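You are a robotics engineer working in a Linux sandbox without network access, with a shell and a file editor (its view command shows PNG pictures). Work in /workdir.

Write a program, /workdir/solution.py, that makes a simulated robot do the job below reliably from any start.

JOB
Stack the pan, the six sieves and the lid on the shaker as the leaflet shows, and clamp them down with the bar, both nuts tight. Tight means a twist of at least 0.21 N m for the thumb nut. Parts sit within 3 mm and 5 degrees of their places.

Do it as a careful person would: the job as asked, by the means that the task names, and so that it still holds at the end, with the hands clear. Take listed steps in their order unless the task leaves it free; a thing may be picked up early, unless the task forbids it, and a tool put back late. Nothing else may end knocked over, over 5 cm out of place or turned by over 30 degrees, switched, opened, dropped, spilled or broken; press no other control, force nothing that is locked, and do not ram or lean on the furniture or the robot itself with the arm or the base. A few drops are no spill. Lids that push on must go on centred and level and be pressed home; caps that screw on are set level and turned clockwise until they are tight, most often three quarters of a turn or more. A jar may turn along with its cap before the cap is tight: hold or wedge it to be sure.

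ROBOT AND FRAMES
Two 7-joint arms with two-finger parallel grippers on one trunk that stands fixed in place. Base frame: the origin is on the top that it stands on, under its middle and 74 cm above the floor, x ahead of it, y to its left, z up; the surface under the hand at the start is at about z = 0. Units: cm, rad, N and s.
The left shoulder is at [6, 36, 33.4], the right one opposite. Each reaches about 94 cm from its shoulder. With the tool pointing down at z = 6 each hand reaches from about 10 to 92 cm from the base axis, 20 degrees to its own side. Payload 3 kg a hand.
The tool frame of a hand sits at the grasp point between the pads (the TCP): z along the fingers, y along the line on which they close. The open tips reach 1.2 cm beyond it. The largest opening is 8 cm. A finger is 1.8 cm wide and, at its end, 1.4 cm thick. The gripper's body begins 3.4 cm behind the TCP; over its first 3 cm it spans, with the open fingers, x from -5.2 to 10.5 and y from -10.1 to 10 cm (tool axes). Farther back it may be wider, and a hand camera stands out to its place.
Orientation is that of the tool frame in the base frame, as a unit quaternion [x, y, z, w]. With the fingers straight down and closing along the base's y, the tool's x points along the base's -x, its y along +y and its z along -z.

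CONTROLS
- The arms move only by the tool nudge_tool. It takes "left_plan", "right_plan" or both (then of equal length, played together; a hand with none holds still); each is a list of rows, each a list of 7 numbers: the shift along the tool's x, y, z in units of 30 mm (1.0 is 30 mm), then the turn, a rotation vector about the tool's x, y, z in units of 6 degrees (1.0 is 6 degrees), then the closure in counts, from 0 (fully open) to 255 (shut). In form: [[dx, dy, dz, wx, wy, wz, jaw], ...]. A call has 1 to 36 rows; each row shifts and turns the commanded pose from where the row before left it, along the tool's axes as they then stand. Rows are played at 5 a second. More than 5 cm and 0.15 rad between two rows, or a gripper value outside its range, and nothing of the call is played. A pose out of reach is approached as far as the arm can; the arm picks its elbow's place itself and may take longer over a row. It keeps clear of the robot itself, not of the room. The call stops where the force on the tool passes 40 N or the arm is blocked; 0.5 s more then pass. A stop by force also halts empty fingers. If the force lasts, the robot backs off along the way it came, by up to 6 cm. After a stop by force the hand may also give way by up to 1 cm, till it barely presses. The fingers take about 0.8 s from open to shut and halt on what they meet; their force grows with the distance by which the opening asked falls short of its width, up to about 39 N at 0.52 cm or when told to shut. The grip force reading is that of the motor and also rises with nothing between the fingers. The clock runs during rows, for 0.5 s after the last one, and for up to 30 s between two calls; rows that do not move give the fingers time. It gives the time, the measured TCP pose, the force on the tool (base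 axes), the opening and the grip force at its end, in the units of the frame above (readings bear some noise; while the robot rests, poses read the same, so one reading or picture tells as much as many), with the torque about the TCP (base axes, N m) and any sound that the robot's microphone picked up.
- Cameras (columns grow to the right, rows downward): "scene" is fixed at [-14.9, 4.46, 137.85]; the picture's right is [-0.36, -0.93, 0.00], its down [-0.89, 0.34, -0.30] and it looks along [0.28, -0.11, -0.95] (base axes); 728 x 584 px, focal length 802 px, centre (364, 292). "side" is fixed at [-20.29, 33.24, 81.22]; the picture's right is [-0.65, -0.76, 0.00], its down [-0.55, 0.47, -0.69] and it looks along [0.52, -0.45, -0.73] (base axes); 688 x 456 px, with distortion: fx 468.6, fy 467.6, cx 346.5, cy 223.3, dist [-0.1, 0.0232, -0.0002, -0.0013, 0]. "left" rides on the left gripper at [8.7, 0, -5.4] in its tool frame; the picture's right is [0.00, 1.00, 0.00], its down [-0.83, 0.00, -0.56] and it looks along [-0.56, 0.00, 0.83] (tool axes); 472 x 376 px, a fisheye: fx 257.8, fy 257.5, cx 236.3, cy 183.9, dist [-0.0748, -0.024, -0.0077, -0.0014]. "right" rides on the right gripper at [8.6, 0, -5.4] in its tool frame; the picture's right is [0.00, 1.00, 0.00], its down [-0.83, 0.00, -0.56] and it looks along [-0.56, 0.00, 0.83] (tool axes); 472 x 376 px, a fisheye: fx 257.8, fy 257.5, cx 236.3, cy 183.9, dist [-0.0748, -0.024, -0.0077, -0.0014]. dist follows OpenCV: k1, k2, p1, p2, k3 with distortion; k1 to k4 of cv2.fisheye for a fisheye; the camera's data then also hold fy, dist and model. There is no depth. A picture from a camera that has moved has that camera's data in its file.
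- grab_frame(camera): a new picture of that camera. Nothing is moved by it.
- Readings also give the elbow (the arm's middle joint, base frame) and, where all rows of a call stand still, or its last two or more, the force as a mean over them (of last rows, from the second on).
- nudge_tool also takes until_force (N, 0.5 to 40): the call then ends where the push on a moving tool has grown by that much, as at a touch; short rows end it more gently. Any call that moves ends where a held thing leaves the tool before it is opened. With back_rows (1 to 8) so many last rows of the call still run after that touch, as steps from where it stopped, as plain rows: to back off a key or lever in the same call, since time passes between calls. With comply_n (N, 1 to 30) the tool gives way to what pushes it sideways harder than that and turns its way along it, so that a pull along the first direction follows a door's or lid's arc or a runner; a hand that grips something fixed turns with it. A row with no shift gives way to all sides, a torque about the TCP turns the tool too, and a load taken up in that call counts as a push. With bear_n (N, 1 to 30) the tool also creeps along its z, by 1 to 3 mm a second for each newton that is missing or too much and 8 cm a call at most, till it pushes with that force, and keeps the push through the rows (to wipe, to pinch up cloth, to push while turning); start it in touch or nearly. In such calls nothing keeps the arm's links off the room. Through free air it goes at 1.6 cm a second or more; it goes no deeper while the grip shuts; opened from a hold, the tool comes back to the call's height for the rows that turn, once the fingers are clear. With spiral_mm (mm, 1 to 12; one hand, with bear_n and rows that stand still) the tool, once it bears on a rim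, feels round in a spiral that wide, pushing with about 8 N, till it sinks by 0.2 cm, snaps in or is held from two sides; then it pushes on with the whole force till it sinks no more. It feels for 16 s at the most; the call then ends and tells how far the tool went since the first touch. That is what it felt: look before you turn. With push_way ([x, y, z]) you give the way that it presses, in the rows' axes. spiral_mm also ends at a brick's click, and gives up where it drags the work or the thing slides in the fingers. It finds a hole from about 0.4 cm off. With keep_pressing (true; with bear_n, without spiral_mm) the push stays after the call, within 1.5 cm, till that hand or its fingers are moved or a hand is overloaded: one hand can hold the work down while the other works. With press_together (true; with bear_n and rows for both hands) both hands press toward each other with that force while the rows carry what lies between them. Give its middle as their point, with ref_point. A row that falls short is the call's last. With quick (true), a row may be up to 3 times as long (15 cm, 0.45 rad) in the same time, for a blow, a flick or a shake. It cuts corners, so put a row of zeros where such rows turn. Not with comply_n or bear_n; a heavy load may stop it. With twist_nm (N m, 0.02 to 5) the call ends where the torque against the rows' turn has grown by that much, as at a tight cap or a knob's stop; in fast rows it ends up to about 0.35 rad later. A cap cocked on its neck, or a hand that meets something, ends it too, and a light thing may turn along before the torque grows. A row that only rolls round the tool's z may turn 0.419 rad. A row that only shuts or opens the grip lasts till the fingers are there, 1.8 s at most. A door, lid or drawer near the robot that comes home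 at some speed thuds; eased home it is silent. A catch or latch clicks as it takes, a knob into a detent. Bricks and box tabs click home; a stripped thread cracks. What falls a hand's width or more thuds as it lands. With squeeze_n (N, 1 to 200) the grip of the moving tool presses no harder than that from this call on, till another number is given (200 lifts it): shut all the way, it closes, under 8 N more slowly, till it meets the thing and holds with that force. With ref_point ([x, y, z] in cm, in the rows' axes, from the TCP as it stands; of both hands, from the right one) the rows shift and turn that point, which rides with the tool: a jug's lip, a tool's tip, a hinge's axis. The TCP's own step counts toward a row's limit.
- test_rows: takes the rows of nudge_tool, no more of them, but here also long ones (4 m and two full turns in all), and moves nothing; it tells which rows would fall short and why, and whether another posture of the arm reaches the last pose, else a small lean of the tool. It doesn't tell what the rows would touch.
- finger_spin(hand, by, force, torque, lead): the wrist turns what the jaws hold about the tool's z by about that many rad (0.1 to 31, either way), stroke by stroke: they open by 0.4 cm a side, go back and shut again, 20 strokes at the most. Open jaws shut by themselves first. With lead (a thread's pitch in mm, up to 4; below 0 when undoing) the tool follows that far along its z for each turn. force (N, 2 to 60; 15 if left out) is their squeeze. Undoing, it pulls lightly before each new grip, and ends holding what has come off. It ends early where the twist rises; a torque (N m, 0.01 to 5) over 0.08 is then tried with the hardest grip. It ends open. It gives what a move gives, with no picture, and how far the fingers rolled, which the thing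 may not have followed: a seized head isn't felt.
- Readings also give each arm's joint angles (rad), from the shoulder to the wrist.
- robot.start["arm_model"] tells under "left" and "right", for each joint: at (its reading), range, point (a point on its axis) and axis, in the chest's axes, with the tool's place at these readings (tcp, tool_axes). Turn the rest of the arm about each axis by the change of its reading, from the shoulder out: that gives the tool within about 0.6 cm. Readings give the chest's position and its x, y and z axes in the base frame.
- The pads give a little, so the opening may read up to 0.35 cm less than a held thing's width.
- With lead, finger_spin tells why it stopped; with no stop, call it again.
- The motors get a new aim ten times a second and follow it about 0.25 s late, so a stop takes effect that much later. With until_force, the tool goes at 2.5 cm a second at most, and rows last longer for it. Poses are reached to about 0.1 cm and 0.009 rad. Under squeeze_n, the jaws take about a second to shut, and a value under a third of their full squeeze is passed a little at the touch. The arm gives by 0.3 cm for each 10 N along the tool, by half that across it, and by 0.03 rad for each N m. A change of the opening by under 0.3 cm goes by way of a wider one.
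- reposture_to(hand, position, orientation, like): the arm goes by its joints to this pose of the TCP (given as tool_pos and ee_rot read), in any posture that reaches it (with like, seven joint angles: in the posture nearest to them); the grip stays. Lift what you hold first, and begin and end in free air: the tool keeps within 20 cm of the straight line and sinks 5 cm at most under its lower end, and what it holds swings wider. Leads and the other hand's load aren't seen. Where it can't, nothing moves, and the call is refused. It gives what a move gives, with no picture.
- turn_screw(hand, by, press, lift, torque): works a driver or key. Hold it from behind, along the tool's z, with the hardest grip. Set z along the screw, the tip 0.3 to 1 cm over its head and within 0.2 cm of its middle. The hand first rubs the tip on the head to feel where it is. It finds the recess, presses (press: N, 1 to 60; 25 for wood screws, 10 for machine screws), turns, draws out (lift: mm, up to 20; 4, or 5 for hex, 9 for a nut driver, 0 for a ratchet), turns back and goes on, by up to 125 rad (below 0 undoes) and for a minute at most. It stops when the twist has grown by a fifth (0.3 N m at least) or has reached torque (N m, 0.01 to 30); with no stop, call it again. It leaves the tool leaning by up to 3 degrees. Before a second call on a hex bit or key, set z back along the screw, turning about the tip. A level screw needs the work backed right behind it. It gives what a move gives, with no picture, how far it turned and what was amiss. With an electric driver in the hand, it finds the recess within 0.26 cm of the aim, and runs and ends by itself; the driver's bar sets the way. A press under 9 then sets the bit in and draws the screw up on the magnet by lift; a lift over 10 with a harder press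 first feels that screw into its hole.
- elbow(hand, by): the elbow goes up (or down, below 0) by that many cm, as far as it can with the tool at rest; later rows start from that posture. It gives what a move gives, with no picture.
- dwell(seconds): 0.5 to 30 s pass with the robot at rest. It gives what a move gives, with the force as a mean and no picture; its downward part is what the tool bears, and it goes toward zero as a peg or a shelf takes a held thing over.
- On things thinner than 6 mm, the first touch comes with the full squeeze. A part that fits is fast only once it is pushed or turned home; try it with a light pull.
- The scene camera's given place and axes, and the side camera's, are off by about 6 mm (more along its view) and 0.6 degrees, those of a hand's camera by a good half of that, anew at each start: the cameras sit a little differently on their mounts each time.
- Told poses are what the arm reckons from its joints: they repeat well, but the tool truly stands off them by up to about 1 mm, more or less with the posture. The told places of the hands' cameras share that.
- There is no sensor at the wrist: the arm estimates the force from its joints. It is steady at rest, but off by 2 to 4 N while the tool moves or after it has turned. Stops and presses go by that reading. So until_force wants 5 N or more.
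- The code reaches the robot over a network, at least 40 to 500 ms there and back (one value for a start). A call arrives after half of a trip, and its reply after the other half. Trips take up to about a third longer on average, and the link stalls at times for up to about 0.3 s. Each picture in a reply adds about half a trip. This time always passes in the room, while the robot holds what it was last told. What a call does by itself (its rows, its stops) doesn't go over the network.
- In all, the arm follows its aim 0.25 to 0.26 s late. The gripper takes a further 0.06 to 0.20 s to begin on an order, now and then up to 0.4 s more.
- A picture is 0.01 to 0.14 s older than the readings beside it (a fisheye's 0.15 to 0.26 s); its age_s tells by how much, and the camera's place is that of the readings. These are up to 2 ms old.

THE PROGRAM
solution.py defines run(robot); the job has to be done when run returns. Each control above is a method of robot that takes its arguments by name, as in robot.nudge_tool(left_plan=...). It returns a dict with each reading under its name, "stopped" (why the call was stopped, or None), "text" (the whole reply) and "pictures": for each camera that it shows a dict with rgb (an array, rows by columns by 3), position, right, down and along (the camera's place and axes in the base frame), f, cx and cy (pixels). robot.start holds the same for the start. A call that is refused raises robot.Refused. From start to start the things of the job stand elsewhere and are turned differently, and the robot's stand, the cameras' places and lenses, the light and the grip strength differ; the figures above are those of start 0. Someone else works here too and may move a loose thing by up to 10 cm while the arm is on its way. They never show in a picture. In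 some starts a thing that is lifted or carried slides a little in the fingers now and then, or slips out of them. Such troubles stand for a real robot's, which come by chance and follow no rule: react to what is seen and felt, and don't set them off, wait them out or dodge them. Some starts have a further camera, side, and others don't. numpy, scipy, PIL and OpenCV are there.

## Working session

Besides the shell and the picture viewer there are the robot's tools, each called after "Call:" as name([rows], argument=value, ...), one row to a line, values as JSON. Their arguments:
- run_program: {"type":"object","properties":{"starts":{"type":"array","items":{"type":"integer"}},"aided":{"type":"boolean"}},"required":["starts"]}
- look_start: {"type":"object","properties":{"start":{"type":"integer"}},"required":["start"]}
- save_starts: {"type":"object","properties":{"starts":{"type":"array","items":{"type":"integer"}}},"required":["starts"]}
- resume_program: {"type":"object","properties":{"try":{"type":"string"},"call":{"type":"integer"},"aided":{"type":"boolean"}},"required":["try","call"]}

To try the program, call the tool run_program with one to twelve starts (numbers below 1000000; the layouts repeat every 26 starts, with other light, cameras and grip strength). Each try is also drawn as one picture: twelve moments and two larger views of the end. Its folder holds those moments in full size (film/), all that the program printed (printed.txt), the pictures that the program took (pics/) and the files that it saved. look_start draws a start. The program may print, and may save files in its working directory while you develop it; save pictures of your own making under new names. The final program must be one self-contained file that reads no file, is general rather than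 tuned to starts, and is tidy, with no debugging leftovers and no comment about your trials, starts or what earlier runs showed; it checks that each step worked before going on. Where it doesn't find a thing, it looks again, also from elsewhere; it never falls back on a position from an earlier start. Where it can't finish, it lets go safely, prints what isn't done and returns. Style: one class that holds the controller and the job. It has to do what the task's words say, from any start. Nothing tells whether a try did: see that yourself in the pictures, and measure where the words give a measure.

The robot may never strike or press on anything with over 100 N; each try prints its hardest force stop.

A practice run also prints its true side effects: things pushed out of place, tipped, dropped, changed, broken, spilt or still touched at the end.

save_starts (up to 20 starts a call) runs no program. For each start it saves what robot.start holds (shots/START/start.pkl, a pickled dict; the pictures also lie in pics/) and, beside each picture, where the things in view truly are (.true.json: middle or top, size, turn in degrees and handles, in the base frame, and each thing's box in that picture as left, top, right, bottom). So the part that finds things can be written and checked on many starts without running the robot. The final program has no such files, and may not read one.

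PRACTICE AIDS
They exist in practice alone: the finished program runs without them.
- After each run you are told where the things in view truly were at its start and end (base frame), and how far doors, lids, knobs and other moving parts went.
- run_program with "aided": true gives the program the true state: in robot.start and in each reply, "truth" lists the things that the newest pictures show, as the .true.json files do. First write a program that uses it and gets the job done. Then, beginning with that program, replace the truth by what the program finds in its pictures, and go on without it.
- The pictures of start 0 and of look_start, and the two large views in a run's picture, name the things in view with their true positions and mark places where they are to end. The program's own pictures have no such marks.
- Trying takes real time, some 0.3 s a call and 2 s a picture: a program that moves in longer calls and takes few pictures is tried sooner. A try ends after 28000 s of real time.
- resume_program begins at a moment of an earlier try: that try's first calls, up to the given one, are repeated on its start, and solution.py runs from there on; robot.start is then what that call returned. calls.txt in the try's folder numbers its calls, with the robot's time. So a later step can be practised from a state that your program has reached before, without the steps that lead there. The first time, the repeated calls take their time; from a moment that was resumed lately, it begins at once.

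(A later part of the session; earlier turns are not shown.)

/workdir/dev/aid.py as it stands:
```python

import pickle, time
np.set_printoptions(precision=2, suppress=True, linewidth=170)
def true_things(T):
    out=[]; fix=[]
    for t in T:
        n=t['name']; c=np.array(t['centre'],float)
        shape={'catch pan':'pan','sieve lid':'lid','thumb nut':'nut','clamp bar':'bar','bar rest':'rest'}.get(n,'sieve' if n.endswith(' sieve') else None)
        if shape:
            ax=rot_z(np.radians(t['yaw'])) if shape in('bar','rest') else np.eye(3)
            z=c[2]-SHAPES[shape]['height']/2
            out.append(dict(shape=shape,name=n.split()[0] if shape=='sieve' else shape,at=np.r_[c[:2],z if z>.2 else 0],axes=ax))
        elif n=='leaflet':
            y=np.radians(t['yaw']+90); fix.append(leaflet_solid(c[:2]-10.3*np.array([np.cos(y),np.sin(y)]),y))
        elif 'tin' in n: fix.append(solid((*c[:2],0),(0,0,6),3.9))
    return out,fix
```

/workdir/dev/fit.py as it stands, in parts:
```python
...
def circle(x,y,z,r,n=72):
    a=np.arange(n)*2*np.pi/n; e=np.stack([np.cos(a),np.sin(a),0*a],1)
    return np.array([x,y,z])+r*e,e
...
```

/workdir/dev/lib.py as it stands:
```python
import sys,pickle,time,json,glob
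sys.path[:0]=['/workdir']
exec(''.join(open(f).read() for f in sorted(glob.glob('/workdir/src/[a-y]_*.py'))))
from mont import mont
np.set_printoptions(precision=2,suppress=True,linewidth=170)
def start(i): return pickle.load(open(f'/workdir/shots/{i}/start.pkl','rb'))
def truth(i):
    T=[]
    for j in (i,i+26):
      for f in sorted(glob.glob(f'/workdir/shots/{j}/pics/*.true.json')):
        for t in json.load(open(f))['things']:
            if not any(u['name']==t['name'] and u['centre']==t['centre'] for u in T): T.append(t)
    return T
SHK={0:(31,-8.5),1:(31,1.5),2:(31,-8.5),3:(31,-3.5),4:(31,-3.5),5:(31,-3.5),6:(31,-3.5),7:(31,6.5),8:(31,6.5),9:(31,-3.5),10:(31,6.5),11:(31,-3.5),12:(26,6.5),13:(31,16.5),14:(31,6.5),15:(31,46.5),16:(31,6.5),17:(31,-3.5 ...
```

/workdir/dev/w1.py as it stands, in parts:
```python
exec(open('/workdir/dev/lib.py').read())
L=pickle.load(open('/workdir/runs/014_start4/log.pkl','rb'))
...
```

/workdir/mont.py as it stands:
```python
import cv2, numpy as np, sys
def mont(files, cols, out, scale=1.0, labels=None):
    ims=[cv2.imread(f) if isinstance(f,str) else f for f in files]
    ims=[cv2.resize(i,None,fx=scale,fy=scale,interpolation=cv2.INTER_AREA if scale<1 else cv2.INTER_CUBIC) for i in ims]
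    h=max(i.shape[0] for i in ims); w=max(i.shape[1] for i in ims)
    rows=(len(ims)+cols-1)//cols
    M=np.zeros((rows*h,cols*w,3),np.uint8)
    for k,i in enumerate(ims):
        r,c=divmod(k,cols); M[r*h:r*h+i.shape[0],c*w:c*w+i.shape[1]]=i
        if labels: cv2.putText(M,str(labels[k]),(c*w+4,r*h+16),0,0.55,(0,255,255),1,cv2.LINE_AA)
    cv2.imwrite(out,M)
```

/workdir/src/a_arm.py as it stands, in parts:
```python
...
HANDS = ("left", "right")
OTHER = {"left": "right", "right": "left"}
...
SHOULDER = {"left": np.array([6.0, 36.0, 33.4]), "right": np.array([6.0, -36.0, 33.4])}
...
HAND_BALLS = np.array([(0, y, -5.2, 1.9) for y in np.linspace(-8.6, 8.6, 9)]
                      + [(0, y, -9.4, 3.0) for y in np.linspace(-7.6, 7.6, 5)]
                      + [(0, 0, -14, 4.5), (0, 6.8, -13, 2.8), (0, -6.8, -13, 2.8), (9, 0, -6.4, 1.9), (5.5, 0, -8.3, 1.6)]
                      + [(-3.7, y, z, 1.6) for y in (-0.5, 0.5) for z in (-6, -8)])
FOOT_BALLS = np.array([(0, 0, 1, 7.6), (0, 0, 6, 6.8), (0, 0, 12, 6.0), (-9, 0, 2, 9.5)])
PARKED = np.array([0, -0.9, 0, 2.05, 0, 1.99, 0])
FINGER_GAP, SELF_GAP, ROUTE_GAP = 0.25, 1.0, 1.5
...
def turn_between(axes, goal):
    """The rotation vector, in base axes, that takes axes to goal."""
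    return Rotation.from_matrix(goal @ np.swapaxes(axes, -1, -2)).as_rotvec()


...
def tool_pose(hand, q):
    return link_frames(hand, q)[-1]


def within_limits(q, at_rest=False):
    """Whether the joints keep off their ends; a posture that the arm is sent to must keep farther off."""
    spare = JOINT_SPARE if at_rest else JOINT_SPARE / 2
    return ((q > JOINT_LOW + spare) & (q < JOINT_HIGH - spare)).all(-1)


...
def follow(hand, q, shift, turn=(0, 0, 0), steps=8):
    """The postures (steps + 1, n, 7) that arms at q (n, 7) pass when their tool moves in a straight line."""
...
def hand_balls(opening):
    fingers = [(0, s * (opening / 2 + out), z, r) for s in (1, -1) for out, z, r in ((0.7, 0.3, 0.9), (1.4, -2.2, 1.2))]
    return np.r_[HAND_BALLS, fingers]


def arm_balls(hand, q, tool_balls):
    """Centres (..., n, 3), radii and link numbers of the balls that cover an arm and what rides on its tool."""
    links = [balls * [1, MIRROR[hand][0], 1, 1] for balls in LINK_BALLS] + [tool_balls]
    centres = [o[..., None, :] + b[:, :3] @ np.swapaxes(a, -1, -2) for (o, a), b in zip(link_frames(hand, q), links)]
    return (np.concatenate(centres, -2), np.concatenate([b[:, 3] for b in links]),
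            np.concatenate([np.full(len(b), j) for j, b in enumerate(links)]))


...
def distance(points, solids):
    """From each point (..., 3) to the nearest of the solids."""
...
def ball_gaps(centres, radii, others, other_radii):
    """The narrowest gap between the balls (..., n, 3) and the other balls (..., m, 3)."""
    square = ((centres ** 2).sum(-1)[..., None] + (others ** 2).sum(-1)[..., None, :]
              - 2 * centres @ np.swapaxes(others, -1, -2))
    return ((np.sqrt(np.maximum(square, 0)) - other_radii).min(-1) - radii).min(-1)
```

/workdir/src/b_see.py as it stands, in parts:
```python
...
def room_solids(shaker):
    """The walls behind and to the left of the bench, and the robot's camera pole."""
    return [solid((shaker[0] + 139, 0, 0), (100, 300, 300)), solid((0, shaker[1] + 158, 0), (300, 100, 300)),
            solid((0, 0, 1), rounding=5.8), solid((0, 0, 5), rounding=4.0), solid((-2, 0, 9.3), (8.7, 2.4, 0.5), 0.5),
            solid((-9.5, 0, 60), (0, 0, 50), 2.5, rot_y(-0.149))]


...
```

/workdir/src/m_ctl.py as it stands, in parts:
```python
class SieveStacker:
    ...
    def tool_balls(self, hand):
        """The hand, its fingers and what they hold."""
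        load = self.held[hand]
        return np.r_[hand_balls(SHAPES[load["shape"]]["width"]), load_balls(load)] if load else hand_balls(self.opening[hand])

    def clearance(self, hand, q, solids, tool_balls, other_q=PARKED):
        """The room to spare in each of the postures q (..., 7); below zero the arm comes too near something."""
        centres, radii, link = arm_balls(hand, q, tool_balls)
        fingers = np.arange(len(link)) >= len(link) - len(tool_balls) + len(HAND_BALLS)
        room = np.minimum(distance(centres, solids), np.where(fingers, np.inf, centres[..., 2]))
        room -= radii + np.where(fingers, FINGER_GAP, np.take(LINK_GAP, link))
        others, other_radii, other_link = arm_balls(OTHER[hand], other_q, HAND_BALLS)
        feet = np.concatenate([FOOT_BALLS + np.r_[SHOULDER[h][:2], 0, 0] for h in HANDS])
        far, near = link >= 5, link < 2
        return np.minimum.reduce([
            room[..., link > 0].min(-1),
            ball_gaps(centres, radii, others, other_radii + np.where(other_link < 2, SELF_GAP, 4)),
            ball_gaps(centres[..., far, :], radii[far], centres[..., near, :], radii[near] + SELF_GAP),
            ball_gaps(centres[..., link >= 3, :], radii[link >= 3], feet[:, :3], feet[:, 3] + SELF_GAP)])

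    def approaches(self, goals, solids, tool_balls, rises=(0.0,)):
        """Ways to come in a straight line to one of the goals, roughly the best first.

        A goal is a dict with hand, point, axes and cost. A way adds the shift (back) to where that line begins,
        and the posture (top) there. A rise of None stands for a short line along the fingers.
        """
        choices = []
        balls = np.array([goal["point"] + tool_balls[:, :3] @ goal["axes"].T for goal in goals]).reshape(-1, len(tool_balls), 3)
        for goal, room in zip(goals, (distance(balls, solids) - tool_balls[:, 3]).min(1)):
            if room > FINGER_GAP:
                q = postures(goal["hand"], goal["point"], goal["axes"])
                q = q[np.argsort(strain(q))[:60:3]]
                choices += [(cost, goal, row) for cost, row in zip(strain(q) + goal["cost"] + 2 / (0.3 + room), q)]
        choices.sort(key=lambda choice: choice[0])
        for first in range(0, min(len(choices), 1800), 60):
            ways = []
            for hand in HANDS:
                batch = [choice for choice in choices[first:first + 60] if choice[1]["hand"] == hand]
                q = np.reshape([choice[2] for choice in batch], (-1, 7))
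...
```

```bash
cd /workdir; cat > dev/w3.py <<'E'
exec(open('/workdir/dev/lib.py').read())
import re
P=pickle.load(open('/workdir/runs/015_start4/probe.pkl','rb'))
from collections import Counter
print(Counter(re.sub(r'[\d.]+','#',p['r']['text'])[:150] for p in P).most_common(12))
rows=[]
for p in P:
    t=p['r']['text']
    if 'row 1' in t: continue
    m=re.search(r"row 2: the arm would meet the robot's body; short by ([\d.]+) cm",t)
    if not m: continue
    h=p['h']; d=p['end']-p['mid']; L=np.linalg.norm(d); s=float(m.group(1))
    q=follow(h,p['q'][None],p['mid']-p['p'],turn_between(p['ax'],p['a2']),steps=16)[-1]
    q=follow(h,q,d*(L-s)/L,steps=8)[-1,0]
    c,r,k=arm_balls(h,q,hand_balls(8))
    c2,r2,k2=arm_balls(OTHER[h],p['oq'],HAND_BALLS)
    go=(np.linalg.norm(c[:,None]-c2,axis=2)-r[:,None]-r2)
    gs=(np.linalg.norm(c[k>=5][:,None]-c[k<2],axis=2)-r[k>=5][:,None]-r[k<2])
    feet = np.concatenate([FOOT_BALLS + np.r_[SHOULDER[hh][:2], 0, 0] for hh in HANDS])
    gf=(np.linalg.norm(c[k>=3][:,None]-feet[:,:3],axis=2)-r[k>=3][:,None]-feet[:,3])
    gp=distance(c,room_solids([31,-3.5])[2:])-r
    tcp=tool_pose(h,q)[0]
    a,b=np.unravel_index(go.argmin(),go.shape)
    own=np.sign(tcp[1])==np.sign(SHOULDER[h][1])
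    rows.append((0 if abs(tcp[1])<18 else 1 if own else 2,h[0],tcp,f"other {go.min():.1f} ({k[a]},{k2[b]}) self {gs.min():.1f} feet {gf.min():.1f} pole {gp.min():.1f}({k[gp.argmin()]}) r={np.hypot(tcp[0]-6,abs(tcp[1])-36):.1f} q4={q[3]:.2f} lim={within_limits(q)}"))
for r in sorted(rows,key=lambda r:(r[0],r[2][2])): print(*r)
E
python dev/w3.py | cut -c1-150
```

```text
[("right hand would fall short: row # (row #: the arm would meet the robot's body; short by # cm and # rad; no clear posture reaches the last pose fro
0 l [ 17.8  -11.91   3.03] other 10.8 (5,1) self 29.6 feet 10.1 pole 5.0(4) r=26.8 q4=2.39 lim=False
0 r [ 14.85 -16.47   3.43] other 35.9 (5,1) self 2.1 feet 4.7 pole 9.6(6) r=21.4 q4=3.21 lim=False
0 l [12.12 -4.11  3.67] other 15.3 (5,1) self 17.0 feet 16.3 pole -2.1(6) r=32.5 q4=2.59 lim=True
0 r [ 14.07 -16.85   3.85] other 35.5 (6,1) self 0.2 feet 3.9 pole 8.1(6) r=20.8 q4=3.23 lim=False
0 l [12.88  0.97  3.96] other 20.4 (5,1) self 16.1 feet 18.5 pole -1.8(6) r=35.7 q4=2.82 lim=True
0 r [5.84 6.49 3.97] other 12.2 (5,1) self 22.1 feet 12.3 pole -3.1(4) r=29.5 q4=2.61 lim=True
0 r [5.32 5.49 3.98] other 13.2 (5,1) self 19.2 feet 12.7 pole -2.4(6) r=30.5 q4=2.62 lim=True
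0 r [11.43  7.25  4.  ] other 12.2 (5,1) self 21.6 feet 12.7 pole -1.5(6) r=29.3 q4=2.56 lim=True
0 r [12.44 -9.51  4.27] other 28.5 (5,1) self 7.5 feet 11.0 pole -0.0(6) r=27.3 q4=3.07 lim=False
0 l [15.02  5.81  4.3 ] other 25.5 (5,1) self 11.8 feet 14.9 pole 1.1(6) r=31.5 q4=2.95 lim=False
0 r [14.85  1.54  4.32] other 18.4 (5,1) self 18.8 feet 18.5 pole -2.4(6) r=35.6 q4=2.74 lim=False
0 l [12.28  2.77  4.43] other 21.9 (5,1) self 11.5 feet 14.4 pole -1.2(6) r=33.8 q4=2.83 lim=True
0 l [  9.99 -17.59   4.72] other 2.0 (5,1) self 31.8 feet 4.2 pole 2.9(4) r=18.8 q4=2.24 lim=True
0 l [10.76  7.5   4.76] other 26.3 (5,1) self 9.3 feet 13.0 pole -1.0(6) r=28.9 q4=3.02 lim=False
0 r [ 9.23 -3.59  4.78] other 22.2 (5,1) self 10.4 feet 13.7 pole -0.2(6) r=32.6 q4=2.88 lim=False
0 r [15.44  3.51  4.98] other 16.6 (5,1) self 20.9 feet 16.7 pole -1.8(6) r=33.8 q4=2.68 lim=False
0 l [11.14  6.32  5.01] other 24.5 (6,1) self 10.4 feet 13.4 pole -0.4(6) r=30.1 q4=2.99 lim=False
0 l [14.65 -8.23  5.59] other 10.7 (4,1) self 23.0 feet 14.1 pole -0.2(4) r=29.1 q4=2.48 lim=True
0 r [11.33  4.04  6.16] other 14.8 (6,1) self 19.3 feet 16.3 pole 0.4(6) r=32.4 q4=2.69 lim=True
0 r [12.36 -4.7   6.23] other 23.6 (5,1) self 11.9 feet 16.4 pole 1.8(6) r=31.9 q4=2.95 lim=False
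0 l [  7.85 -15.74   6.45] other 2.8 (5,1) self 30.1 feet 4.3 pole 0.2(4) r=20.3 q4=2.32 lim=True
0 l [ 5.26 -0.85  6.53] other 17.4 (5,1) self 15.6 feet 18.7 pole -0.5(6) r=35.2 q4=2.80 lim=True
0 l [11.62 -2.55  6.72] other 16.3 (5,1) self 13.9 feet 20.4 pole -1.7(6) r=33.9 q4=2.71 lim=True
0 r [11.23 -2.54  7.82] other 21.2 (5,1) self 13.0 feet 17.1 pole -1.5(6) r=33.9 q4=2.91 lim=True
0 r [11.37  3.93  8.27] other 13.5 (6,1) self 16.8 feet 16.3 pole 1.2(6) r=32.5 q4=2.71 lim=True
0 r [11.09  6.45  8.4 ] other 12.3 (5,1) self 21.9 feet 16.5 pole -0.4(4) r=30.0 q4=2.63 lim=False
0 r [3.6  3.93 8.82] other 12.9 (6,1) self 18.0 feet 15.6 pole -1.7(4) r=32.2 q4=2.72 lim=True
0 r [ 9.89 -6.96  9.37] other 23.6 (6,1) self 6.2 feet 13.6 pole 1.1(6) r=29.3 q4=3.04 lim=False
0 r [ 9.17 -0.93  9.96] other 17.6 (6,1) self 10.6 feet 19.5 pole 0.3(6) r=35.2 q4=2.87 lim=True
0 l [ 5.3  2.1 10.2] other 17.9 (6,1) self 11.9 feet 18.2 pole -1.3(6) r=33.9 q4=2.91 lim=True
0 r [11.29  0.85 10.36] other 15.5 (6,1) self 12.9 feet 19.7 pole 1.3(6) r=35.5 q4=2.81 lim=True
0 r [10.95 -1.32 10.98] other 17.0 (6,1) self 13.5 feet 18.9 pole 0.7(6) r=35.0 q4=2.88 lim=True
0 r [10.52  9.87 11.18] other 8.9 (5,1) self 24.8 feet 13.6 pole -0.5(4) r=26.5 q4=2.53 lim=False
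0 r [ 8.42 -0.11 13.36] other 17.0 (6,1) self 11.3 feet 22.5 pole -0.7(4) r=36.0 q4=2.85 lim=False
0 r [ 3.28  4.71 14.17] other 13.7 (5,1) self 17.4 feet 21.3 pole -3.3(4) r=31.4 q4=2.70 lim=True
0 l [ 14.93 -16.44  18.67] other 2.7 (6,1) self 28.9 feet 10.2 pole -3.9(4) r=21.5 q4=2.21 lim=True
0 l [ 6.94 -9.36 20.09] other 4.2 (6,1) self 24.1 feet 15.1 pole -2.7(4) r=26.7 q4=2.53 lim=True
0 r [ 8.73  3.01 20.39] other 9.7 (6,1) self 18.5 feet 20.2 pole -0.4(4) r=33.1 q4=2.73 lim=True
0 r [ 9.07 -7.38 20.55] other 20.1 (6,1) self 7.1 feet 21.4 pole 2.0(4) r=28.8 q4=2.97 lim=False
0 r [15.03 11.4  21.11] other 4.3 (6,1) self 27.8 feet 15.3 pole 5.0(4) r=26.2 q4=2.43 lim=False
0 r [18.84 12.53 22.88] other 4.7 (6,1) self 30.0 feet 16.9 pole 8.7(4) r=26.8 q4=2.35 lim=False
0 r [ 9.13  1.9  23.95] other 12.5 (6,1) self 18.7 feet 25.0 pole 0.6(4) r=34.2 q4=2.72 lim=False
0 l [ 7.17  3.28 24.42] other 19.9 (6,1) self 12.0 feet 23.4 pole -0.3(4) r=32.7 q4=2.83 lim=True
0 r [19.97 11.06 24.49] other 7.6 (6,1) self 29.5 feet 19.9 pole 9.5(4) r=28.6 q4=2.37 lim=False
0 l [ 9.06  5.84 24.69] other 18.1 (6,1) self 10.6 feet 24.8 pole -1.4(4) r=30.3 q4=2.83 lim=False
0 r [ 7.46 -6.04 25.53] other 18.4 (6,1) self 10.4 feet 24.7 pole 0.9(4) r=30.0 q4=2.87 lim=False
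0 l [13.04 15.56 25.63] other 29.8 (6,1) self 1.2 feet 15.2 pole 8.0(4) r=21.6 q4=3.06 lim=False
0 l [ 7.06  1.36 27.85] other 19.0 (6,1) self 13.2 feet 26.5 pole -1.4(4) r=34.7 q4=2.74 lim=True
0 l [ 6.12 -0.05 30.66] other 12.7 (6,1) self 19.0 feet 28.6 pole -0.4(6) r=36.0 q4=2.68 lim=True
1 l [15.55 18.04  2.08] other 36.8 (6,1) self 6.1 feet 3.6 pole 10.0(6) r=20.3 q4=2.90 lim=False
1 l [24.84 28.42  2.12] other 43.6 (2,6) self 0.4 feet 3.9 pole 22.5(4) r=20.3 q4=3.20 lim=False
1 l [24.51 27.42  2.79] other 45.6 (1,1) self 5.8 feet 3.7 pole 19.3(6) r=20.4 q4=2.88 lim=False
1 l [24.18 26.26  2.84] other 45.7 (1,1) self 5.8 feet 3.7 pole 18.1(6) r=20.6 q4=2.88 lim=False
1 r [ 25.81 -37.1    3.08] other 45.9 (1,1) self 5.3 feet 3.3 pole 22.1(1) r=19.8 q4=2.90 lim=False
1 r [ 25.9  -34.16   3.25] other 46.4 (1,1) self -0.5 feet 4.4 pole 22.2(1) r=20.0 q4=3.24 lim=False
1 r [ 23.32 -27.41   3.36] other 42.7 (4,1) self 0.0 feet 4.5 pole 20.7(4) r=19.3 q4=3.26 lim=False
1 r [ 25.72 -35.46   3.37] other 45.6 (1,1) self 0.2 feet 3.8 pole 22.3(1) r=19.7 q4=3.25 lim=False
1 r [ 20.9  -44.47   3.97] other 49.4 (1,1) self -0.6 feet 2.1 pole 28.2(1) r=17.1 q4=3.26 lim=False
1 r [ 22.78 -25.99   4.18] other 43.1 (4,1) self -1.0 feet 4.6 pole 18.5(6) r=19.5 q4=3.27 lim=False
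1 r [ 12.47 -19.05   4.21] other 37.9 (5,1) self -0.5 feet 4.6 pole 11.8(6) r=18.1 q4=3.31 lim=False
1 r [ 22.86 -27.16   4.33] other 39.1 (4,1) self -1.1 feet 4.5 pole 18.6(4) r=19.0 q4=3.26 lim=False
1 l [20.06 28.68  5.  ] other 45.7 (1,1) self 3.7 feet 3.4 pole 21.7(6) r=15.9 q4=3.08 lim=False
1 r [ 10.01 -18.96   5.39] other 36.8 (2,2) self -7.0 feet 2.1 pole 6.7(6) r=17.5 q4=3.29 lim=False
1 l [ 0.73 33.23  7.04] other 42.4 (4,1) self -5.4 feet -4.9 pole 19.3(2) r=6.0 q4=3.28 lim=False
1 l [31.7  32.82 10.19] other 43.5 (4,1) self 3.4 feet 10.0 pole 17.9(2) r=25.9 q4=3.11 lim=False
1 r [ 31.76 -33.07  10.29] other 45.8 (1,1) self 6.2 feet 10.0 pole 22.1(1) r=25.9 q4=3.16 lim=False
1 l [32.07 37.16 10.95] other 45.7 (1,1) self 5.8 feet 10.1 pole 23.0(1) r=26.1 q4=3.15 lim=False
1 r [ 32.87 -30.5   15.99] other 45.5 (4,1) self 7.6 feet 13.3 pole 22.1(1) r=27.4 q4=3.11 lim=False
1 l [30.99 32.07 19.32] other 45.8 (1,1) self 6.9 feet 13.0 pole 22.1(1) r=25.3 q4=3.14 lim=False
1 l [32.19 35.43 19.55] other 45.6 (1,1) self 7.1 feet 14.7 pole 19.6(2) r=26.2 q4=3.11 lim=False
1 r [ 28.38 -39.85  25.25] other 45.7 (1,1) self 6.8 feet 15.8 pole 20.7(2) r=22.7 q4=3.12 lim=False
1 r [ 26.58 -27.33  25.92] other 43.2 (6,1) self 5.8 feet 16.4 pole 22.2(1) r=22.3 q4=3.11 lim=False
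1 l [26.67 34.94 27.52] other 41.3 (2,2) self 5.8 feet 15.8 pole 15.4(2) r=20.7 q4=3.09 lim=False
1 r [ 26.28 -37.26  28.73] other 46.3 (1,1) self 2.9 feet 15.8 pole 22.1(1) r=20.3 q4=3.06 lim=False
1 r [ 24.9  -29.67  29.64] other 47.7 (1,1) self 2.2 feet 16.2 pole 22.9(1) r=19.9 q4=3.05 lim=False
1 l [11.68 19.32 30.85] other 37.4 (6,1) self 1.5 feet 18.8 pole 14.3(4) r=17.6 q4=3.05 lim=False
1 l [ 7.72 20.07 31.72] other 33.3 (6,1) self 0.7 feet 16.0 pole 11.5(6) r=16.0 q4=3.02 lim=False
1 r [  9.85 -19.3   31.92] other 32.5 (6,1) self 1.1 feet 16.3 pole 14.2(6) r=17.1 q4=3.03 lim=False
2 l [ 12.67 -19.14   2.09] other 2.9 (5,1) self 33.9 feet 3.9 pole 5.5(4) r=18.1 q4=2.16 lim=True
2 r [28.1  21.52  2.44] other 7.8 (4,1) self 36.7 feet 12.1 pole 10.7(2) r=26.4 q4=1.93 lim=False
2 r [15.35 21.67  3.39] other 2.2 (5,1) self 35.2 feet 3.7 pole 8.7(4) r=17.1 q4=2.06 lim=True
2 r [26.58 34.57  3.72] other 3.2 (4,1) self 41.2 feet 3.7 pole 13.0(2) r=20.6 q4=1.33 lim=True
2 l [ 26.63 -31.08   4.61] other 2.5 (4,1) self 40.1 feet 4.4 pole 10.6(2) r=21.2 q4=1.54 lim=True
2 r [26.38 29.74  4.96] other 2.4 (4,1) self 39.6 feet 4.5 pole 10.5(2) r=21.3 q4=1.62 lim=True
2 r [22.4  30.11  5.43] other 0.4 (4,1) self 39.2 feet 4.2 pole 10.8(2) r=17.4 q4=1.65 lim=True
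2 l [ 20.36 -26.71   5.83] other 2.6 (4,1) self 37.4 feet 4.2 pole 13.7(2) r=17.1 q4=1.82 lim=True
2 r [22.32 26.42  6.5 ] other 3.0 (4,1) self 37.4 feet 4.6 pole 14.2(2) r=18.9 q4=1.82 lim=True
2 r [25.42 29.66  6.65] other 1.4 (4,1) self 39.3 feet 4.8 pole 11.4(2) r=20.4 q4=1.64 lim=True
2 r [15.89 19.18  6.94] other 3.3 (5,1) self 33.4 feet 4.6 pole 8.2(4) r=19.5 q4=2.17 lim=True
2 r [20.45 20.74  7.78] other 5.1 (4,1) self 35.0 feet 4.9 pole 11.8(4) r=21.0 q4=2.08 lim=True
2 l [ 20.52 -21.09   7.88] other 4.7 (6,0) self 35.0 feet 4.4 pole 12.6(6) r=20.8 q4=2.06 lim=True
2 r [25.72 35.32  7.91] other 0.0 (4,1) self 41.2 feet 4.2 pole 12.0(2) r=19.7 q4=1.33 lim=True
2 l [ 26.6  -36.8    7.98] other 0.5 (4,1) self 41.9 feet 4.9 pole 10.3(2) r=20.6 q4=1.21 lim=True
2 r [24.95 28.38  8.17] other 1.8 (4,1) self 38.5 feet 4.2 pole 13.7(2) r=20.4 q4=1.71 lim=True
2 r [17.36 18.8   8.67] other 4.5 (5,1) self 33.4 feet 4.4 pole 9.1(4) r=20.6 q4=2.18 lim=True
2 l [ 26.08 -32.97   8.75] other 0.6 (4,1) self 40.4 feet 4.2 pole 13.2(2) r=20.3 q4=1.46 lim=True
2 r [19.54 20.46  8.9 ] other 4.4 (6,0) self 34.6 feet 4.4 pole 11.6(4) r=20.6 q4=2.10 lim=True
2 r [17.71 18.92  8.97] other 4.6 (5,1) self 33.7 feet 4.6 pole 9.2(4) r=20.7 q4=2.18 lim=False
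2 r [25.61 30.65 10.33] other 0.5 (4,1) self 39.5 feet 4.6 pole 13.5(2) r=20.3 q4=1.60 lim=True
2 l [ 19.71 -22.55  10.66] other 3.8 (4,1) self 35.5 feet 5.1 pole 12.8(4) r=19.2 q4=2.02 lim=True
2 l [ 23.73 -37.73  10.79] other -2.5 (4,1) self 41.9 feet 4.7 pole 10.4(2) r=17.8 q4=1.20 lim=True
2 r [19.55 24.28 11.5 ] other 2.2 (4,1) self 36.2 feet 5.0 pole 13.4(4) r=17.9 q4=1.96 lim=True
2 r [19.85 28.56 14.54] other -1.3 (4,1) self 38.0 feet 4.9 pole 13.8(2) r=15.7 q4=1.77 lim=True
2 l [ 23.99 -30.87  29.73] other 2.2 (6,1) self 40.5 feet 16.2 pole 12.1(2) r=18.7 q4=1.49 lim=False
```

```bash
cd /workdir; cat > dev/w4.py <<'E'
exec(open('/workdir/dev/lib.py').read())
import re
P=pickle.load(open('/workdir/runs/015_start4/probe.pkl','rb'))
D=[]
for p in P:
    t=p['r']['text']
    if 'row 1' in t: continue
    m=re.search(r"row 2: the arm would meet the robot's body; short by ([\d.]+) cm and ([\d.]+) rad",t)
    if not m or float(m.group(2))>0.02: continue
    d=p['end']-p['mid']; L=np.linalg.norm(d); s=float(m.group(1))
    tcp=p['mid']+d*(L-s)/L
    if s>L-.3: continue
    if abs(tcp[1])>15 and tcp[2]<15 and np.hypot(tcp[0]-6,abs(tcp[1])-36)<23 and np.hypot(tcp[0]-6,abs(tcp[1])-36)>10: D.append((tcp,p['a2'],p['h']))
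D.append((np.array([18.1,-25.4,11.85]),np.array([[.97,-.26,0],[-.26,-.97,0],[0,0,-1]]),'left'))
import matplotlib
E
cat >> dev/w4.py <<'E'
E
sed -i 's/^import matplotlib//' dev/w4.py
cat >> dev/w4.py <<'E'
im=np.full((900,900,3),255,np.uint8); K=18
def px(x,y): return int(450+ (y)*K), int(600-(x)*K)
for tcp,a,h in D:
    s=np.sign(tcp[1]); 
    box=np.array([[3.2,10.2,0],[3.2,-10.2,0],[-3.2,-10.2,0],[-3.2,10.2,0]])@a.T+tcp
    cam=np.array([[10.5,2,0],[10.5,-2,0],[3,-2,0],[3,2,0]])@a.T+tcp
    col=(int(255-tcp[2]*17),0,int(tcp[2]*17))
    for b in (box,cam): cv2.polylines(im,[np.array([px(p[0]-6,36-abs(p[1])) for p in b])],True,col,1,cv2.LINE_AA)
for r in (7.6,10): cv2.circle(im,px(0,0),int(r*K),(0,160,0),1)
cv2.imwrite('v/w4.png',im); print(len(D))
E
python dev/w4.py
```

```text
44
```

View /workdir/v/w4.png

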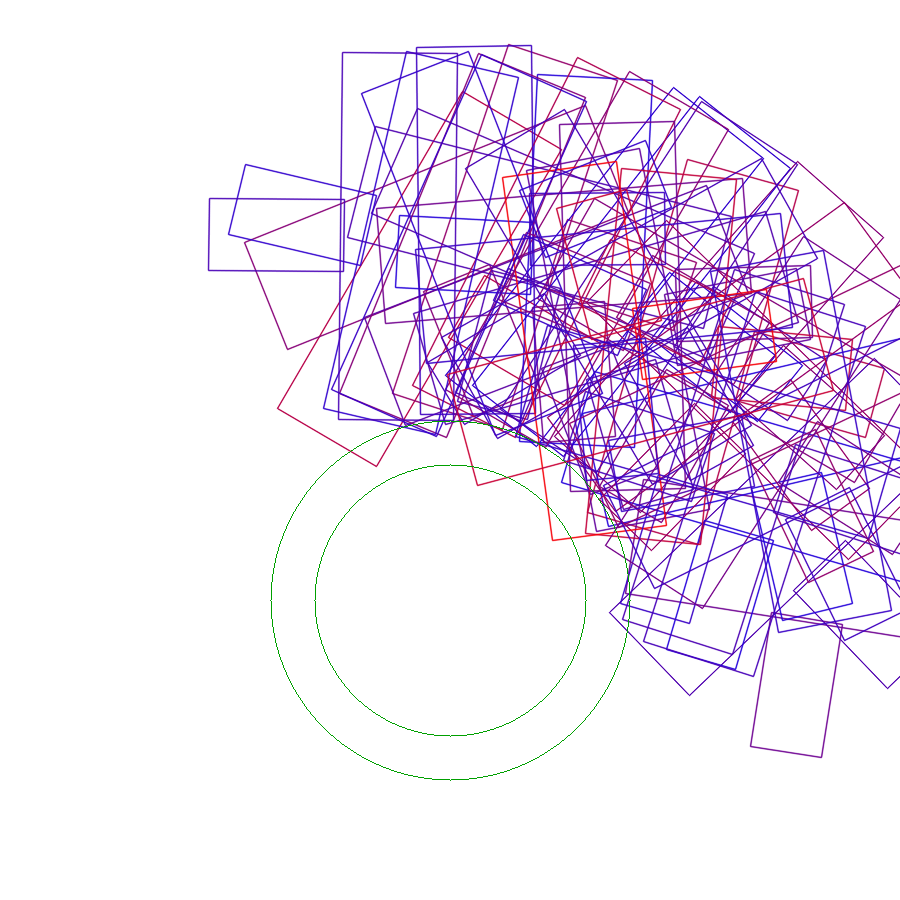

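```bash
cd /workdir; python - <<'E'
s=open('/workdir/src/a_arm.py').read()
s=s.replace("FOOT_BALLS = np.array([(0, 0, 1, 7.6), (0, 0, 6, 6.8), (0, 0, 12, 6.0), (-9, 0, 2, 9.5)])","FOOT_BALLS = np.array([(0, 0, 1, 10.8), (0, 0, 6.5, 10.8), (0, 0, 12, 10.9), (-9, 0, 2, 11.5)])")
open('/workdir/src/a_arm.py','w').write(s)
s=open('/workdir/src/m_ctl.py').read()
s=s.replace("feet[:, 3] + SELF_GAP)","feet[:, 3])")
open('/workdir/src/m_ctl.py','w').write(s)
E
cat dev/u4.py; cd dev; (python u4.py $(seq 0 12) > /tmp/a.txt 2>&1 &  python u4.py $(seq 13 25) > /tmp/b.txt 2>&1; wait); cat /tmp/a.txt /tmp/b.txt | cut -c1-330
```

```text
from lib import *
exec(open('aid.py').read())
class FR: pass
for i in (range(26) if len(sys.argv)<2 else map(int,sys.argv[1:])):
    r=FR(); r.start=dict(start(i)); 
    for h in HANDS: r.start[h+'_joint angles']=PARKED
    J=SieveStacker(r); J.things,fix=true_things(truth(i)); J.shaker=np.r_[SHK[i],0.]
    if i==15: fix.append(leaflet_solid((51.6,46.5),0.))
    J.fixtures=fix+shaker_solids(J.shaker)+room_solids(J.shaker)
    t0=time.time(); o=[]; offs=[6.35,-6.35]
    for name in ('pan',)+SIEVES+('lid','bar','nut','nut'):
        t=[t for t in J.things if t['name']==name][0]; off=offs.pop() if name=='nut' else 0.
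        w=next(J.pick_ways(t,name,off),None); J.things=[u for u in J.things if u is not t]
        if not w: o.append(name+':NONE'); continue
        h=J.working=w['hand']; s=f"{name[:3]}:{h[0]}{np.degrees(w['load']['lean']):.0f}"+(f"s{w['load']['shift']:.1f}" if w['load']['shift'] else '')+(f"r{w['back'][2]:.0f}" if w['back'][2]<28 else '')+('R' if w['roll'] else '')+f"/{w['cost']:.1f}"
        if J.route(h,w['top']) is None: s+='!NOROUTE'
        J.held[h]=w['load']; r.start[h+'_joint angles']=w['top']; J.trail[h]=[PARKED]
        w2=next(J.seat_ways(h,name,w['load'],off) if w['direct'] else J.spot_ways(h,name,off),None)
        if not w['direct']: s+='>RELAY'+(str(w2['at'][:2]) if w2 else 'NONE')
        if w2:
            rt=J.route(h,w2['top']); s+='!NOROUTE2' if rt is None else '+'*(len(rt)-1)
        J.held[h]=None; r.start[h+'_joint angles']=PARKED; J.placed.append(name)
        o.append(s)
    print(i,' '.join(o),round(time.time()-t0,1),flush=True)
0 pan:r-22/2.1>RELAY[42. 32.]+ pur:l0/3.5 blu:r0/3.3 gre:r-45/6.4 yel:r-7/1.5>RELAY[42. 32.] ora:r0/2.7 red:l0/3.1 lid:l0/2.5 bar:l0s2.0/6.0 nut:NONE nut:r0/4.9 11.1
1 pan:r0/2.9 pur:r0/4.2 blu:r0r16/3.2 gre:l0/3.4 yel:r0/3.4 ora:l0/2.7 red:r0/2.7 lid:r-15/2.2>RELAY[38. 24.] bar:r0s6.4r8/4.8>RELAY[38. 24.] nut:r0/3.7 nut:r0/2.8 6.6
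2 pan:l15r8/3.6>RELAY[ 42. -24.] pur:l0r8/4.7!NOROUTE2 blu:r0/3.3 gre:l0/3.4 yel:r0/3.2 ora:r0/2.7 red:l0/3.8 lid:l0/2.2 bar:l0/2.5 nut:r0/5.6 nut:r0/6.0+ 9.6
3 pan:l0/3.4+ pur:r0/3.3 blu:r0/3.0+ gre:r0/2.3 yel:l0/3.9 ora:r0/2.9 red:r0/2.5 lid:l0/2.5 bar:l0/1.8 nut:l0/3.3 nut:l-22/2.8>RELAY[ 38. -24.] 5.3
4 pan:r0/3.3 pur:r0/2.8 blu:l0/4.1 gre:l0/3.6 yel:r0/3.0 ora:r0/4.6+ red:l0/3.7 lid:r0/2.3 bar:l0/2.2 nut:l0/4.0+ nut:r0/3.5 6.8
5 pan:l0/3.5!NOROUTE pur:l0/3.2 blu:r0/3.0 gre:r0/5.2+ yel:r0/2.5 ora:r0/2.5 red:r-45/7.1 lid:r0/1.5 bar:l15R/5.0>RELAY[38. 28.] nut:l-30/3.6>RELAY[38. 28.] nut:l0/2.8 8.7
6 pan:r-45/6.7 pur:r7r8/2.1>RELAY[42. 12.] blu:r0/2.8 gre:l0/3.2 yel:l0/3.9 ora:l0/3.0 red:l0/2.8 lid:r0/1.8 bar:r0/2.5 nut:r0/3.7 nut:l0/3.0 12.4
7 pan:l15/2.6>RELAY[ 34. -28.] pur:r0r16/5.7!NOROUTE!NOROUTE2 blu:l0/4.0 gre:l0/3.5 yel:r0/4.0 ora:r0/2.9 red:l0/2.8 lid:l0/1.9 bar:l0s2.0/2.7 nut:r0/3.2 nut:r0/2.2 8.0
8 pan:l0/3.9!NOROUTE!NOROUTE2 pur:l0/3.4 blu:r0/3.7 gre:l0/3.0 yel:l0/2.3 ora:l-15/2.3>RELAY[ 30. -28.] red:l0/2.4 lid:l0/1.6 bar:l-15/3.2 nut:r0/4.3 nut:r0/2.5 8.1
9 pan:r0/3.0 pur:r0/3.3 blu:r-45/6.9 gre:r0/3.2 yel:r0/2.7 ora:r0/2.7 red:l0/2.7 lid:l-22/2.3>RELAY[38. 16.] bar:l0/1.4 nut:l0/3.6 nut:r0/4.3 9.0
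10 pan:r0/3.3 pur:r0/4.9+ blu:r0/3.0 gre:l0/4.3 yel:r7r8/3.3!NOROUTE>RELAY[ 38. -12.]!NOROUTE2 ora:l0/3.3 red:l0/2.0 lid:l0/2.6 bar:l0/1.5 nut:l0r8/4.6+ nut:r0/3.2 13.6
11 pan:l0/4.2 pur:r0/3.2 blu:r0/2.7 gre:r0/5.1+ yel:l0/4.4 ora:l0/3.0 red:l0/2.6 lid:l0/1.8 bar:r0s-1.6R/4.7>RELAY[30. 20.] nut:l0/3.0 nut:l7r8/3.2>RELAY[ 38. -24.] 10.9
12 pan:l0/4.0 pur:r0/5.5+ blu:r0r8/5.0 gre:r0/3.7 yel:l0/3.4 ora:r0/3.8 red:r0/2.3 lid:r-45/5.1 bar:r0/2.3!NOROUTE!NOROUTE2 nut:l0/3.0 nut:r0/2.9 5.1
13 pan:l0/4.5 pur:r0/4.0 blu:l0/4.2 gre:l0r8/6.4+ yel:l-45/6.5 ora:l-45/6.4 red:r0/3.1 lid:r0/1.8 bar:l0s3.2/4.1>RELAY[38. -4.] nut:l0/2.5 nut:l0/4.0 12.5
14 pan:l7r16/2.4>RELAY[ 42. -24.] purple:NONE blu:r0/4.1 gre:r-45/7.3 yel:r0r8/4.0+ ora:l0r16/6.1+ red:r0/3.3 lid:r0/2.1 bar:l-15/3.5 nut:l0/2.7 nut:r0/4.2 9.1
15 pan:l-45/6.6 purple:NONE blu:l-45/6.2 gre:l-45/7.0 yel:l-45/6.7 ora:l-45/6.5 red:r0/3.3>RELAY[22.  0.]+ lid:l-45/4.4 bar:l-15/4.4 nut:l-15/1.5>RELAY[22.  0.] nut:l0/3.9 6.8
16 pan:r0/4.0 pur:r0/3.7 blu:r0/2.7 gre:l0/3.3 yel:l0/5.4+ ora:r15r8/3.3>RELAY[42. 20.] red:r0/2.2 lid:r0/1.4 bar:l0r8/7.4+ nut:l0/2.6 nut:l0/2.7 7.1
17 pan:l0/3.3 pur:l0/2.8 blu:r0r8/4.1 gre:l0/3.4 yel:r0/3.1 ora:r0/2.9 red:r0/4.8+ lid:l0/2.9 bar:l0s-2.0/3.6 nut:l30/6.3>RELAY[ 38. -24.] nut:r0/3.9 6.3
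18 pan:r0/3.7 pur:r0/3.6 blu:r0r16/3.4 gre:l0/4.4 yel:l0/3.7 ora:l-45/6.1 red:r0/2.9 lid:r0/1.5 bar:l-30s6.4R/7.9>RELAY[38. -4.] nut:l0/2.5 nut:l0/4.0 10.7
19 pan:l0/4.6!NOROUTE pur:r0/5.6+ blu:r0/2.9 gre:r-45/6.9 yel:l-45/6.7 ora:r0/3.1 red:r0/2.6 lid:r0/2.2 bar:l0/2.6 nut:l30/3.7>RELAY[ 38. -28.] nut:r0/2.9 9.4
20 pan:l0/3.4+ pur:l-45/6.9 blu:l0r16/6.1+ gre:l0/3.7 yel:r0/3.3 ora:r0/2.8 red:l0/2.7 lid:r0/2.2 bar:r0/3.0 nut:r0/2.4 nut:r0/2.3 7.5
21 pan:r0r16/4.9 pur:l-45/7.1 blu:l-45/6.1 gre:r0/3.1 yel:l0/1.4>RELAY[ 46. -20.] ora:l-45/6.9 red:r0/3.0 lid:r0/1.7 bar:l-15/4.7 nut:r0/2.8 nut:r0/2.5 6.0
22 pan:l-45/7.1 pur:l-45/6.5 blu:l-45/7.4 gre:r7r8/3.7>RELAY[ 38. -12.] yel:l-45/6.7 ora:l-55/3.8>RELAY[ 38. -12.]+ red:r0/3.0 lid:r0/1.8!NOROUTE2 bar:l0/1.1>RELAY[22.  0.] nut:l-22/1.9>RELAY[22.  0.] nut:r0/5.4 11.9
23 pan:l0/3.7 pur:r0/3.7 blu:l0/5.1 gre:l0/3.9 yel:r0/3.2 ora:r0/2.8 red:l0/2.9 lid:l0/1.7 bar:l0/2.2 nut:l15r8/2.9>RELAY[ 42. -24.] nut:r0/4.6 9.8
24 pan:l0r16/4.6 pur:r0/3.4 blu:r0/2.8 gre:l0/3.8 yel:l0/4.0 ora:l0r16/3.3 red:r0/2.6 lid:l0/2.8 bar:l0/2.4 nut:l0/2.5 nut:r-15/3.0>RELAY[34. 12.] 7.8
25 pan:l0/3.9 pur:r0/6.5+ blu:r0/3.2 green:NONE yel:r0/3.0 ora:r-15r8/4.3>RELAY[ 38. -24.]!NOROUTE2 red:r0/2.2 lid:r0/2.2 bar:r15/3.1!NOROUTE!NOROUTE2 nut:l7r8/3.3>RELAY[ 42. -28.] nut:l0/2.9 8.9
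```

```bash
cd /workdir; cat > dev/w5.py <<'E'
exec(open('/workdir/dev/lib.py').read())
for i in range(26):
    o=[]
    for t in truth(i):
        c=np.array(t['centre'][:2])
        if 'tin' in t['name'] or t['name'] in('leaflet','bar rest'): continue
        d=min(np.linalg.norm(c-SHOULDER[h][:2]) for h in HANDS)
        if d<21 or np.linalg.norm(c)<17: o.append(f"{t['name'][:6]}{c}r{d:.0f}/{np.linalg.norm(c):.0f}")
    print(i,*o)
E
python dev/w5.py
```

```text
0 green [ 21.5 -46. ]r18/51 thumb [ 17.4 -30.1]r13/35
1 blue s[13.6 19.3]r18/24 clamp [12.7  4.2]r32/13
2 catch [ 22.  -40.7]r17/46 purple[16.2  4.9]r33/17 blue s[20.9 22.2]r20/30 red si[13.7 -6.8]r30/15 sieve [ 18.5 -23.8]r17/30
3 sieve [ 17.5 -22.1]r18/28
4 green [ 18.1 -25.4]r16/31 orange[ 7.2 13.5]r23/15 thumb [ 22.8 -32.7]r17/40
5 red si[11.8  1.3]r35/12
6 purple[12.  21.1]r16/24
7 catch [ 17.3 -26.7]r15/32 purple[ 3.9 16.9]r19/17 green [15.4  0.7]r37/15
8 catch [ 25.5 -31.7]r20/41
9 purple[13.4  8.7]r28/16 blue s[24. 35.]r18/42 yellow[16.2 21.1]r18/27 thumb [15.3 -6.1]r31/16
10 yellow[ 5.7 19.6]r16/20 sieve [14.2 -0.7]r36/14 thumb [  8.8 -10.9]r25/14
11 blue s[19.4 23.7]r18/31 thumb [  6.5 -17.7]r18/19
12 blue s[12.9  3.1]r34/13 orange[20.7 25.3]r18/33 sieve [ 15.9 -24.1]r15/29
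13 purple[16.8 22. ]r18/28 green [11.3 -6.2]r30/13
14 catch [ 12.7 -21.6]r16/25 purple[15.6 26.9]r13/31 blue s[25.3 34. ]r19/42 green [11.6 -3.8]r33/12 yellow[12.1  9.9]r27/16
15 purple[15.1 48.6]r16/51 red si[26.4 33.9]r21/43
16 catch [15.   6.2]r31/16 orange[18.3 27.5]r15/33
17 blue s[16.9 24.2]r16/30 green [ 17.3 -23.1]r17/29 orange[14.   9.2]r28/17 sieve [15.5 -6.9]r31/17
18 blue s[16.4 19.5]r20/25
19 catch [ 22.4 -31.2]r17/38 blue s[20.9 22.3]r20/31 green [ 14.8 -21.2]r17/26 thumb [10.7 -3. ]r33/11
20 purple[24.7 38.2]r19/45 green [16.6  3.3]r34/17
21 catch [15.6 22. ]r17/27 orange[24.5 42.1]r19/49
22 green [15.6 21.7]r17/27 orange[11.4 48.6]r14/50
23 purple[15.   5.7]r32/16 thumb [ 22.  -40.1]r17/46
24 green [ 22.5 -28.4]r18/36
25 green [ 13.4 -25.1]r13/28 orange[11.8 -1.5]r35/12 thumb [ 21.4 -32.9]r16/39
```

```bash
cd /workdir; python - <<'E'
s=open('/workdir/src/a_arm.py').read()
s=s.replace("FOOT_BALLS = np.array([(0, 0, 1, 10.8), (0, 0, 6.5, 10.8), (0, 0, 12, 10.9), (-9, 0, 2, 11.5)])",
"""FOOT_BALLS = np.array([(x, y, z, r) for y in (36, -36) for x, z, r in ((6, 1, 10.8), (6, 6.5, 10.8), (6, 12, 10.9), (-3, 2, 11.5))])""")
open('/workdir/src/a_arm.py','w').write(s)
s=open('/workdir/src/m_ctl.py').read()
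s=s.replace("        feet = np.concatenate([FOOT_BALLS + np.r_[SHOULDER[h][:2], 0, 0] for h in HANDS])\n","")
s=s.replace("feet[:, :3], feet[:, 3])","FOOT_BALLS[:, :3], FOOT_BALLS[:, 3])")
s=s.replace("""        for goal, room in zip(goals, (distance(balls, solids) - tool_balls[:, 3]).min(1)):
            if room > FINGER_GAP:
""","""        off_feet = ball_gaps(balls, tool_balls[:, 3], FOOT_BALLS[:, :3], FOOT_BALLS[:, 3]) > 0
        for goal, room in zip(goals, (distance(balls, solids) - tool_balls[:, 3]).min(1) * off_feet):
            if room > FINGER_GAP:
""")
open('/workdir/src/m_ctl.py','w').write(s)
E
cd dev; (python u4.py 0 14 5 > /tmp/a.txt 2>&1 &  python u4.py 15 25 7 > /tmp/b.txt 2>&1; wait); cat /tmp/a.txt /tmp/b.txt | cut -c1-330
```

```text
0 pan:r-22/2.1>RELAY[42. 32.]+ pur:l0/3.5 blu:r0/3.3 gre:r-45/6.4 yel:r-7/1.5>RELAY[42. 32.] ora:r0/2.7 red:l0/3.1 lid:l0/2.5 bar:l0s2.0/6.0 nut:l30/3.0>RELAY[30. 12.] nut:r0/4.9 18.0
14 pan:l7r16/2.4>RELAY[ 42. -24.] pur:r30/3.8>RELAY[ 42. -24.] blu:r0/3.6 gre:r-45/7.3 yel:r0r8/4.0+ ora:l0r16/6.1+ red:r0/3.3 lid:r0/2.1 bar:l-15/3.5 nut:l0/2.7 nut:r0/4.2 14.7
5 pan:l0/3.5!NOROUTE pur:l0/3.2 blu:r0/3.0 gre:r0/5.2+ yel:r0/2.5 ora:r0/2.5 red:r-45/7.1 lid:r0/1.5 bar:l15R/5.0>RELAY[38. 28.] nut:l-30/3.6>RELAY[38. 28.] nut:l0/2.8 11.2
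15 pan:l-45/6.6 purple:NONE blu:l-45/6.2 gre:l-45/7.0 yel:l-45/6.7 ora:l-45/6.5 red:r0/3.3>RELAY[22.  0.]+ lid:l-45/4.4 bar:l-15/4.4 nut:l-15/1.5>RELAY[22.  0.] nut:l0/3.9 7.8
25 pan:l0/3.9 pur:r0/6.5+ blu:r0/3.2 gre:l30r16/3.6>RELAY[ 38. -24.] yel:r0/3.5 ora:r-15r8/4.3>RELAY[ 38. -24.]!NOROUTE2 red:r0/2.2 lid:r0/2.2 bar:r15/3.1!NOROUTE!NOROUTE2 nut:l7/2.8>RELAY[ 42. -28.] nut:l0/2.9 7.5
7 pan:l15/2.5>RELAY[ 34. -28.] pur:r0r16/5.7!NOROUTE!NOROUTE2 blu:l0/4.0 gre:l0/3.5 yel:r0/4.0 ora:r0/2.9 red:l0/2.8 lid:l0/1.9 bar:l0s2.0/2.7 nut:r0/3.2 nut:r0/2.2 7.3
```

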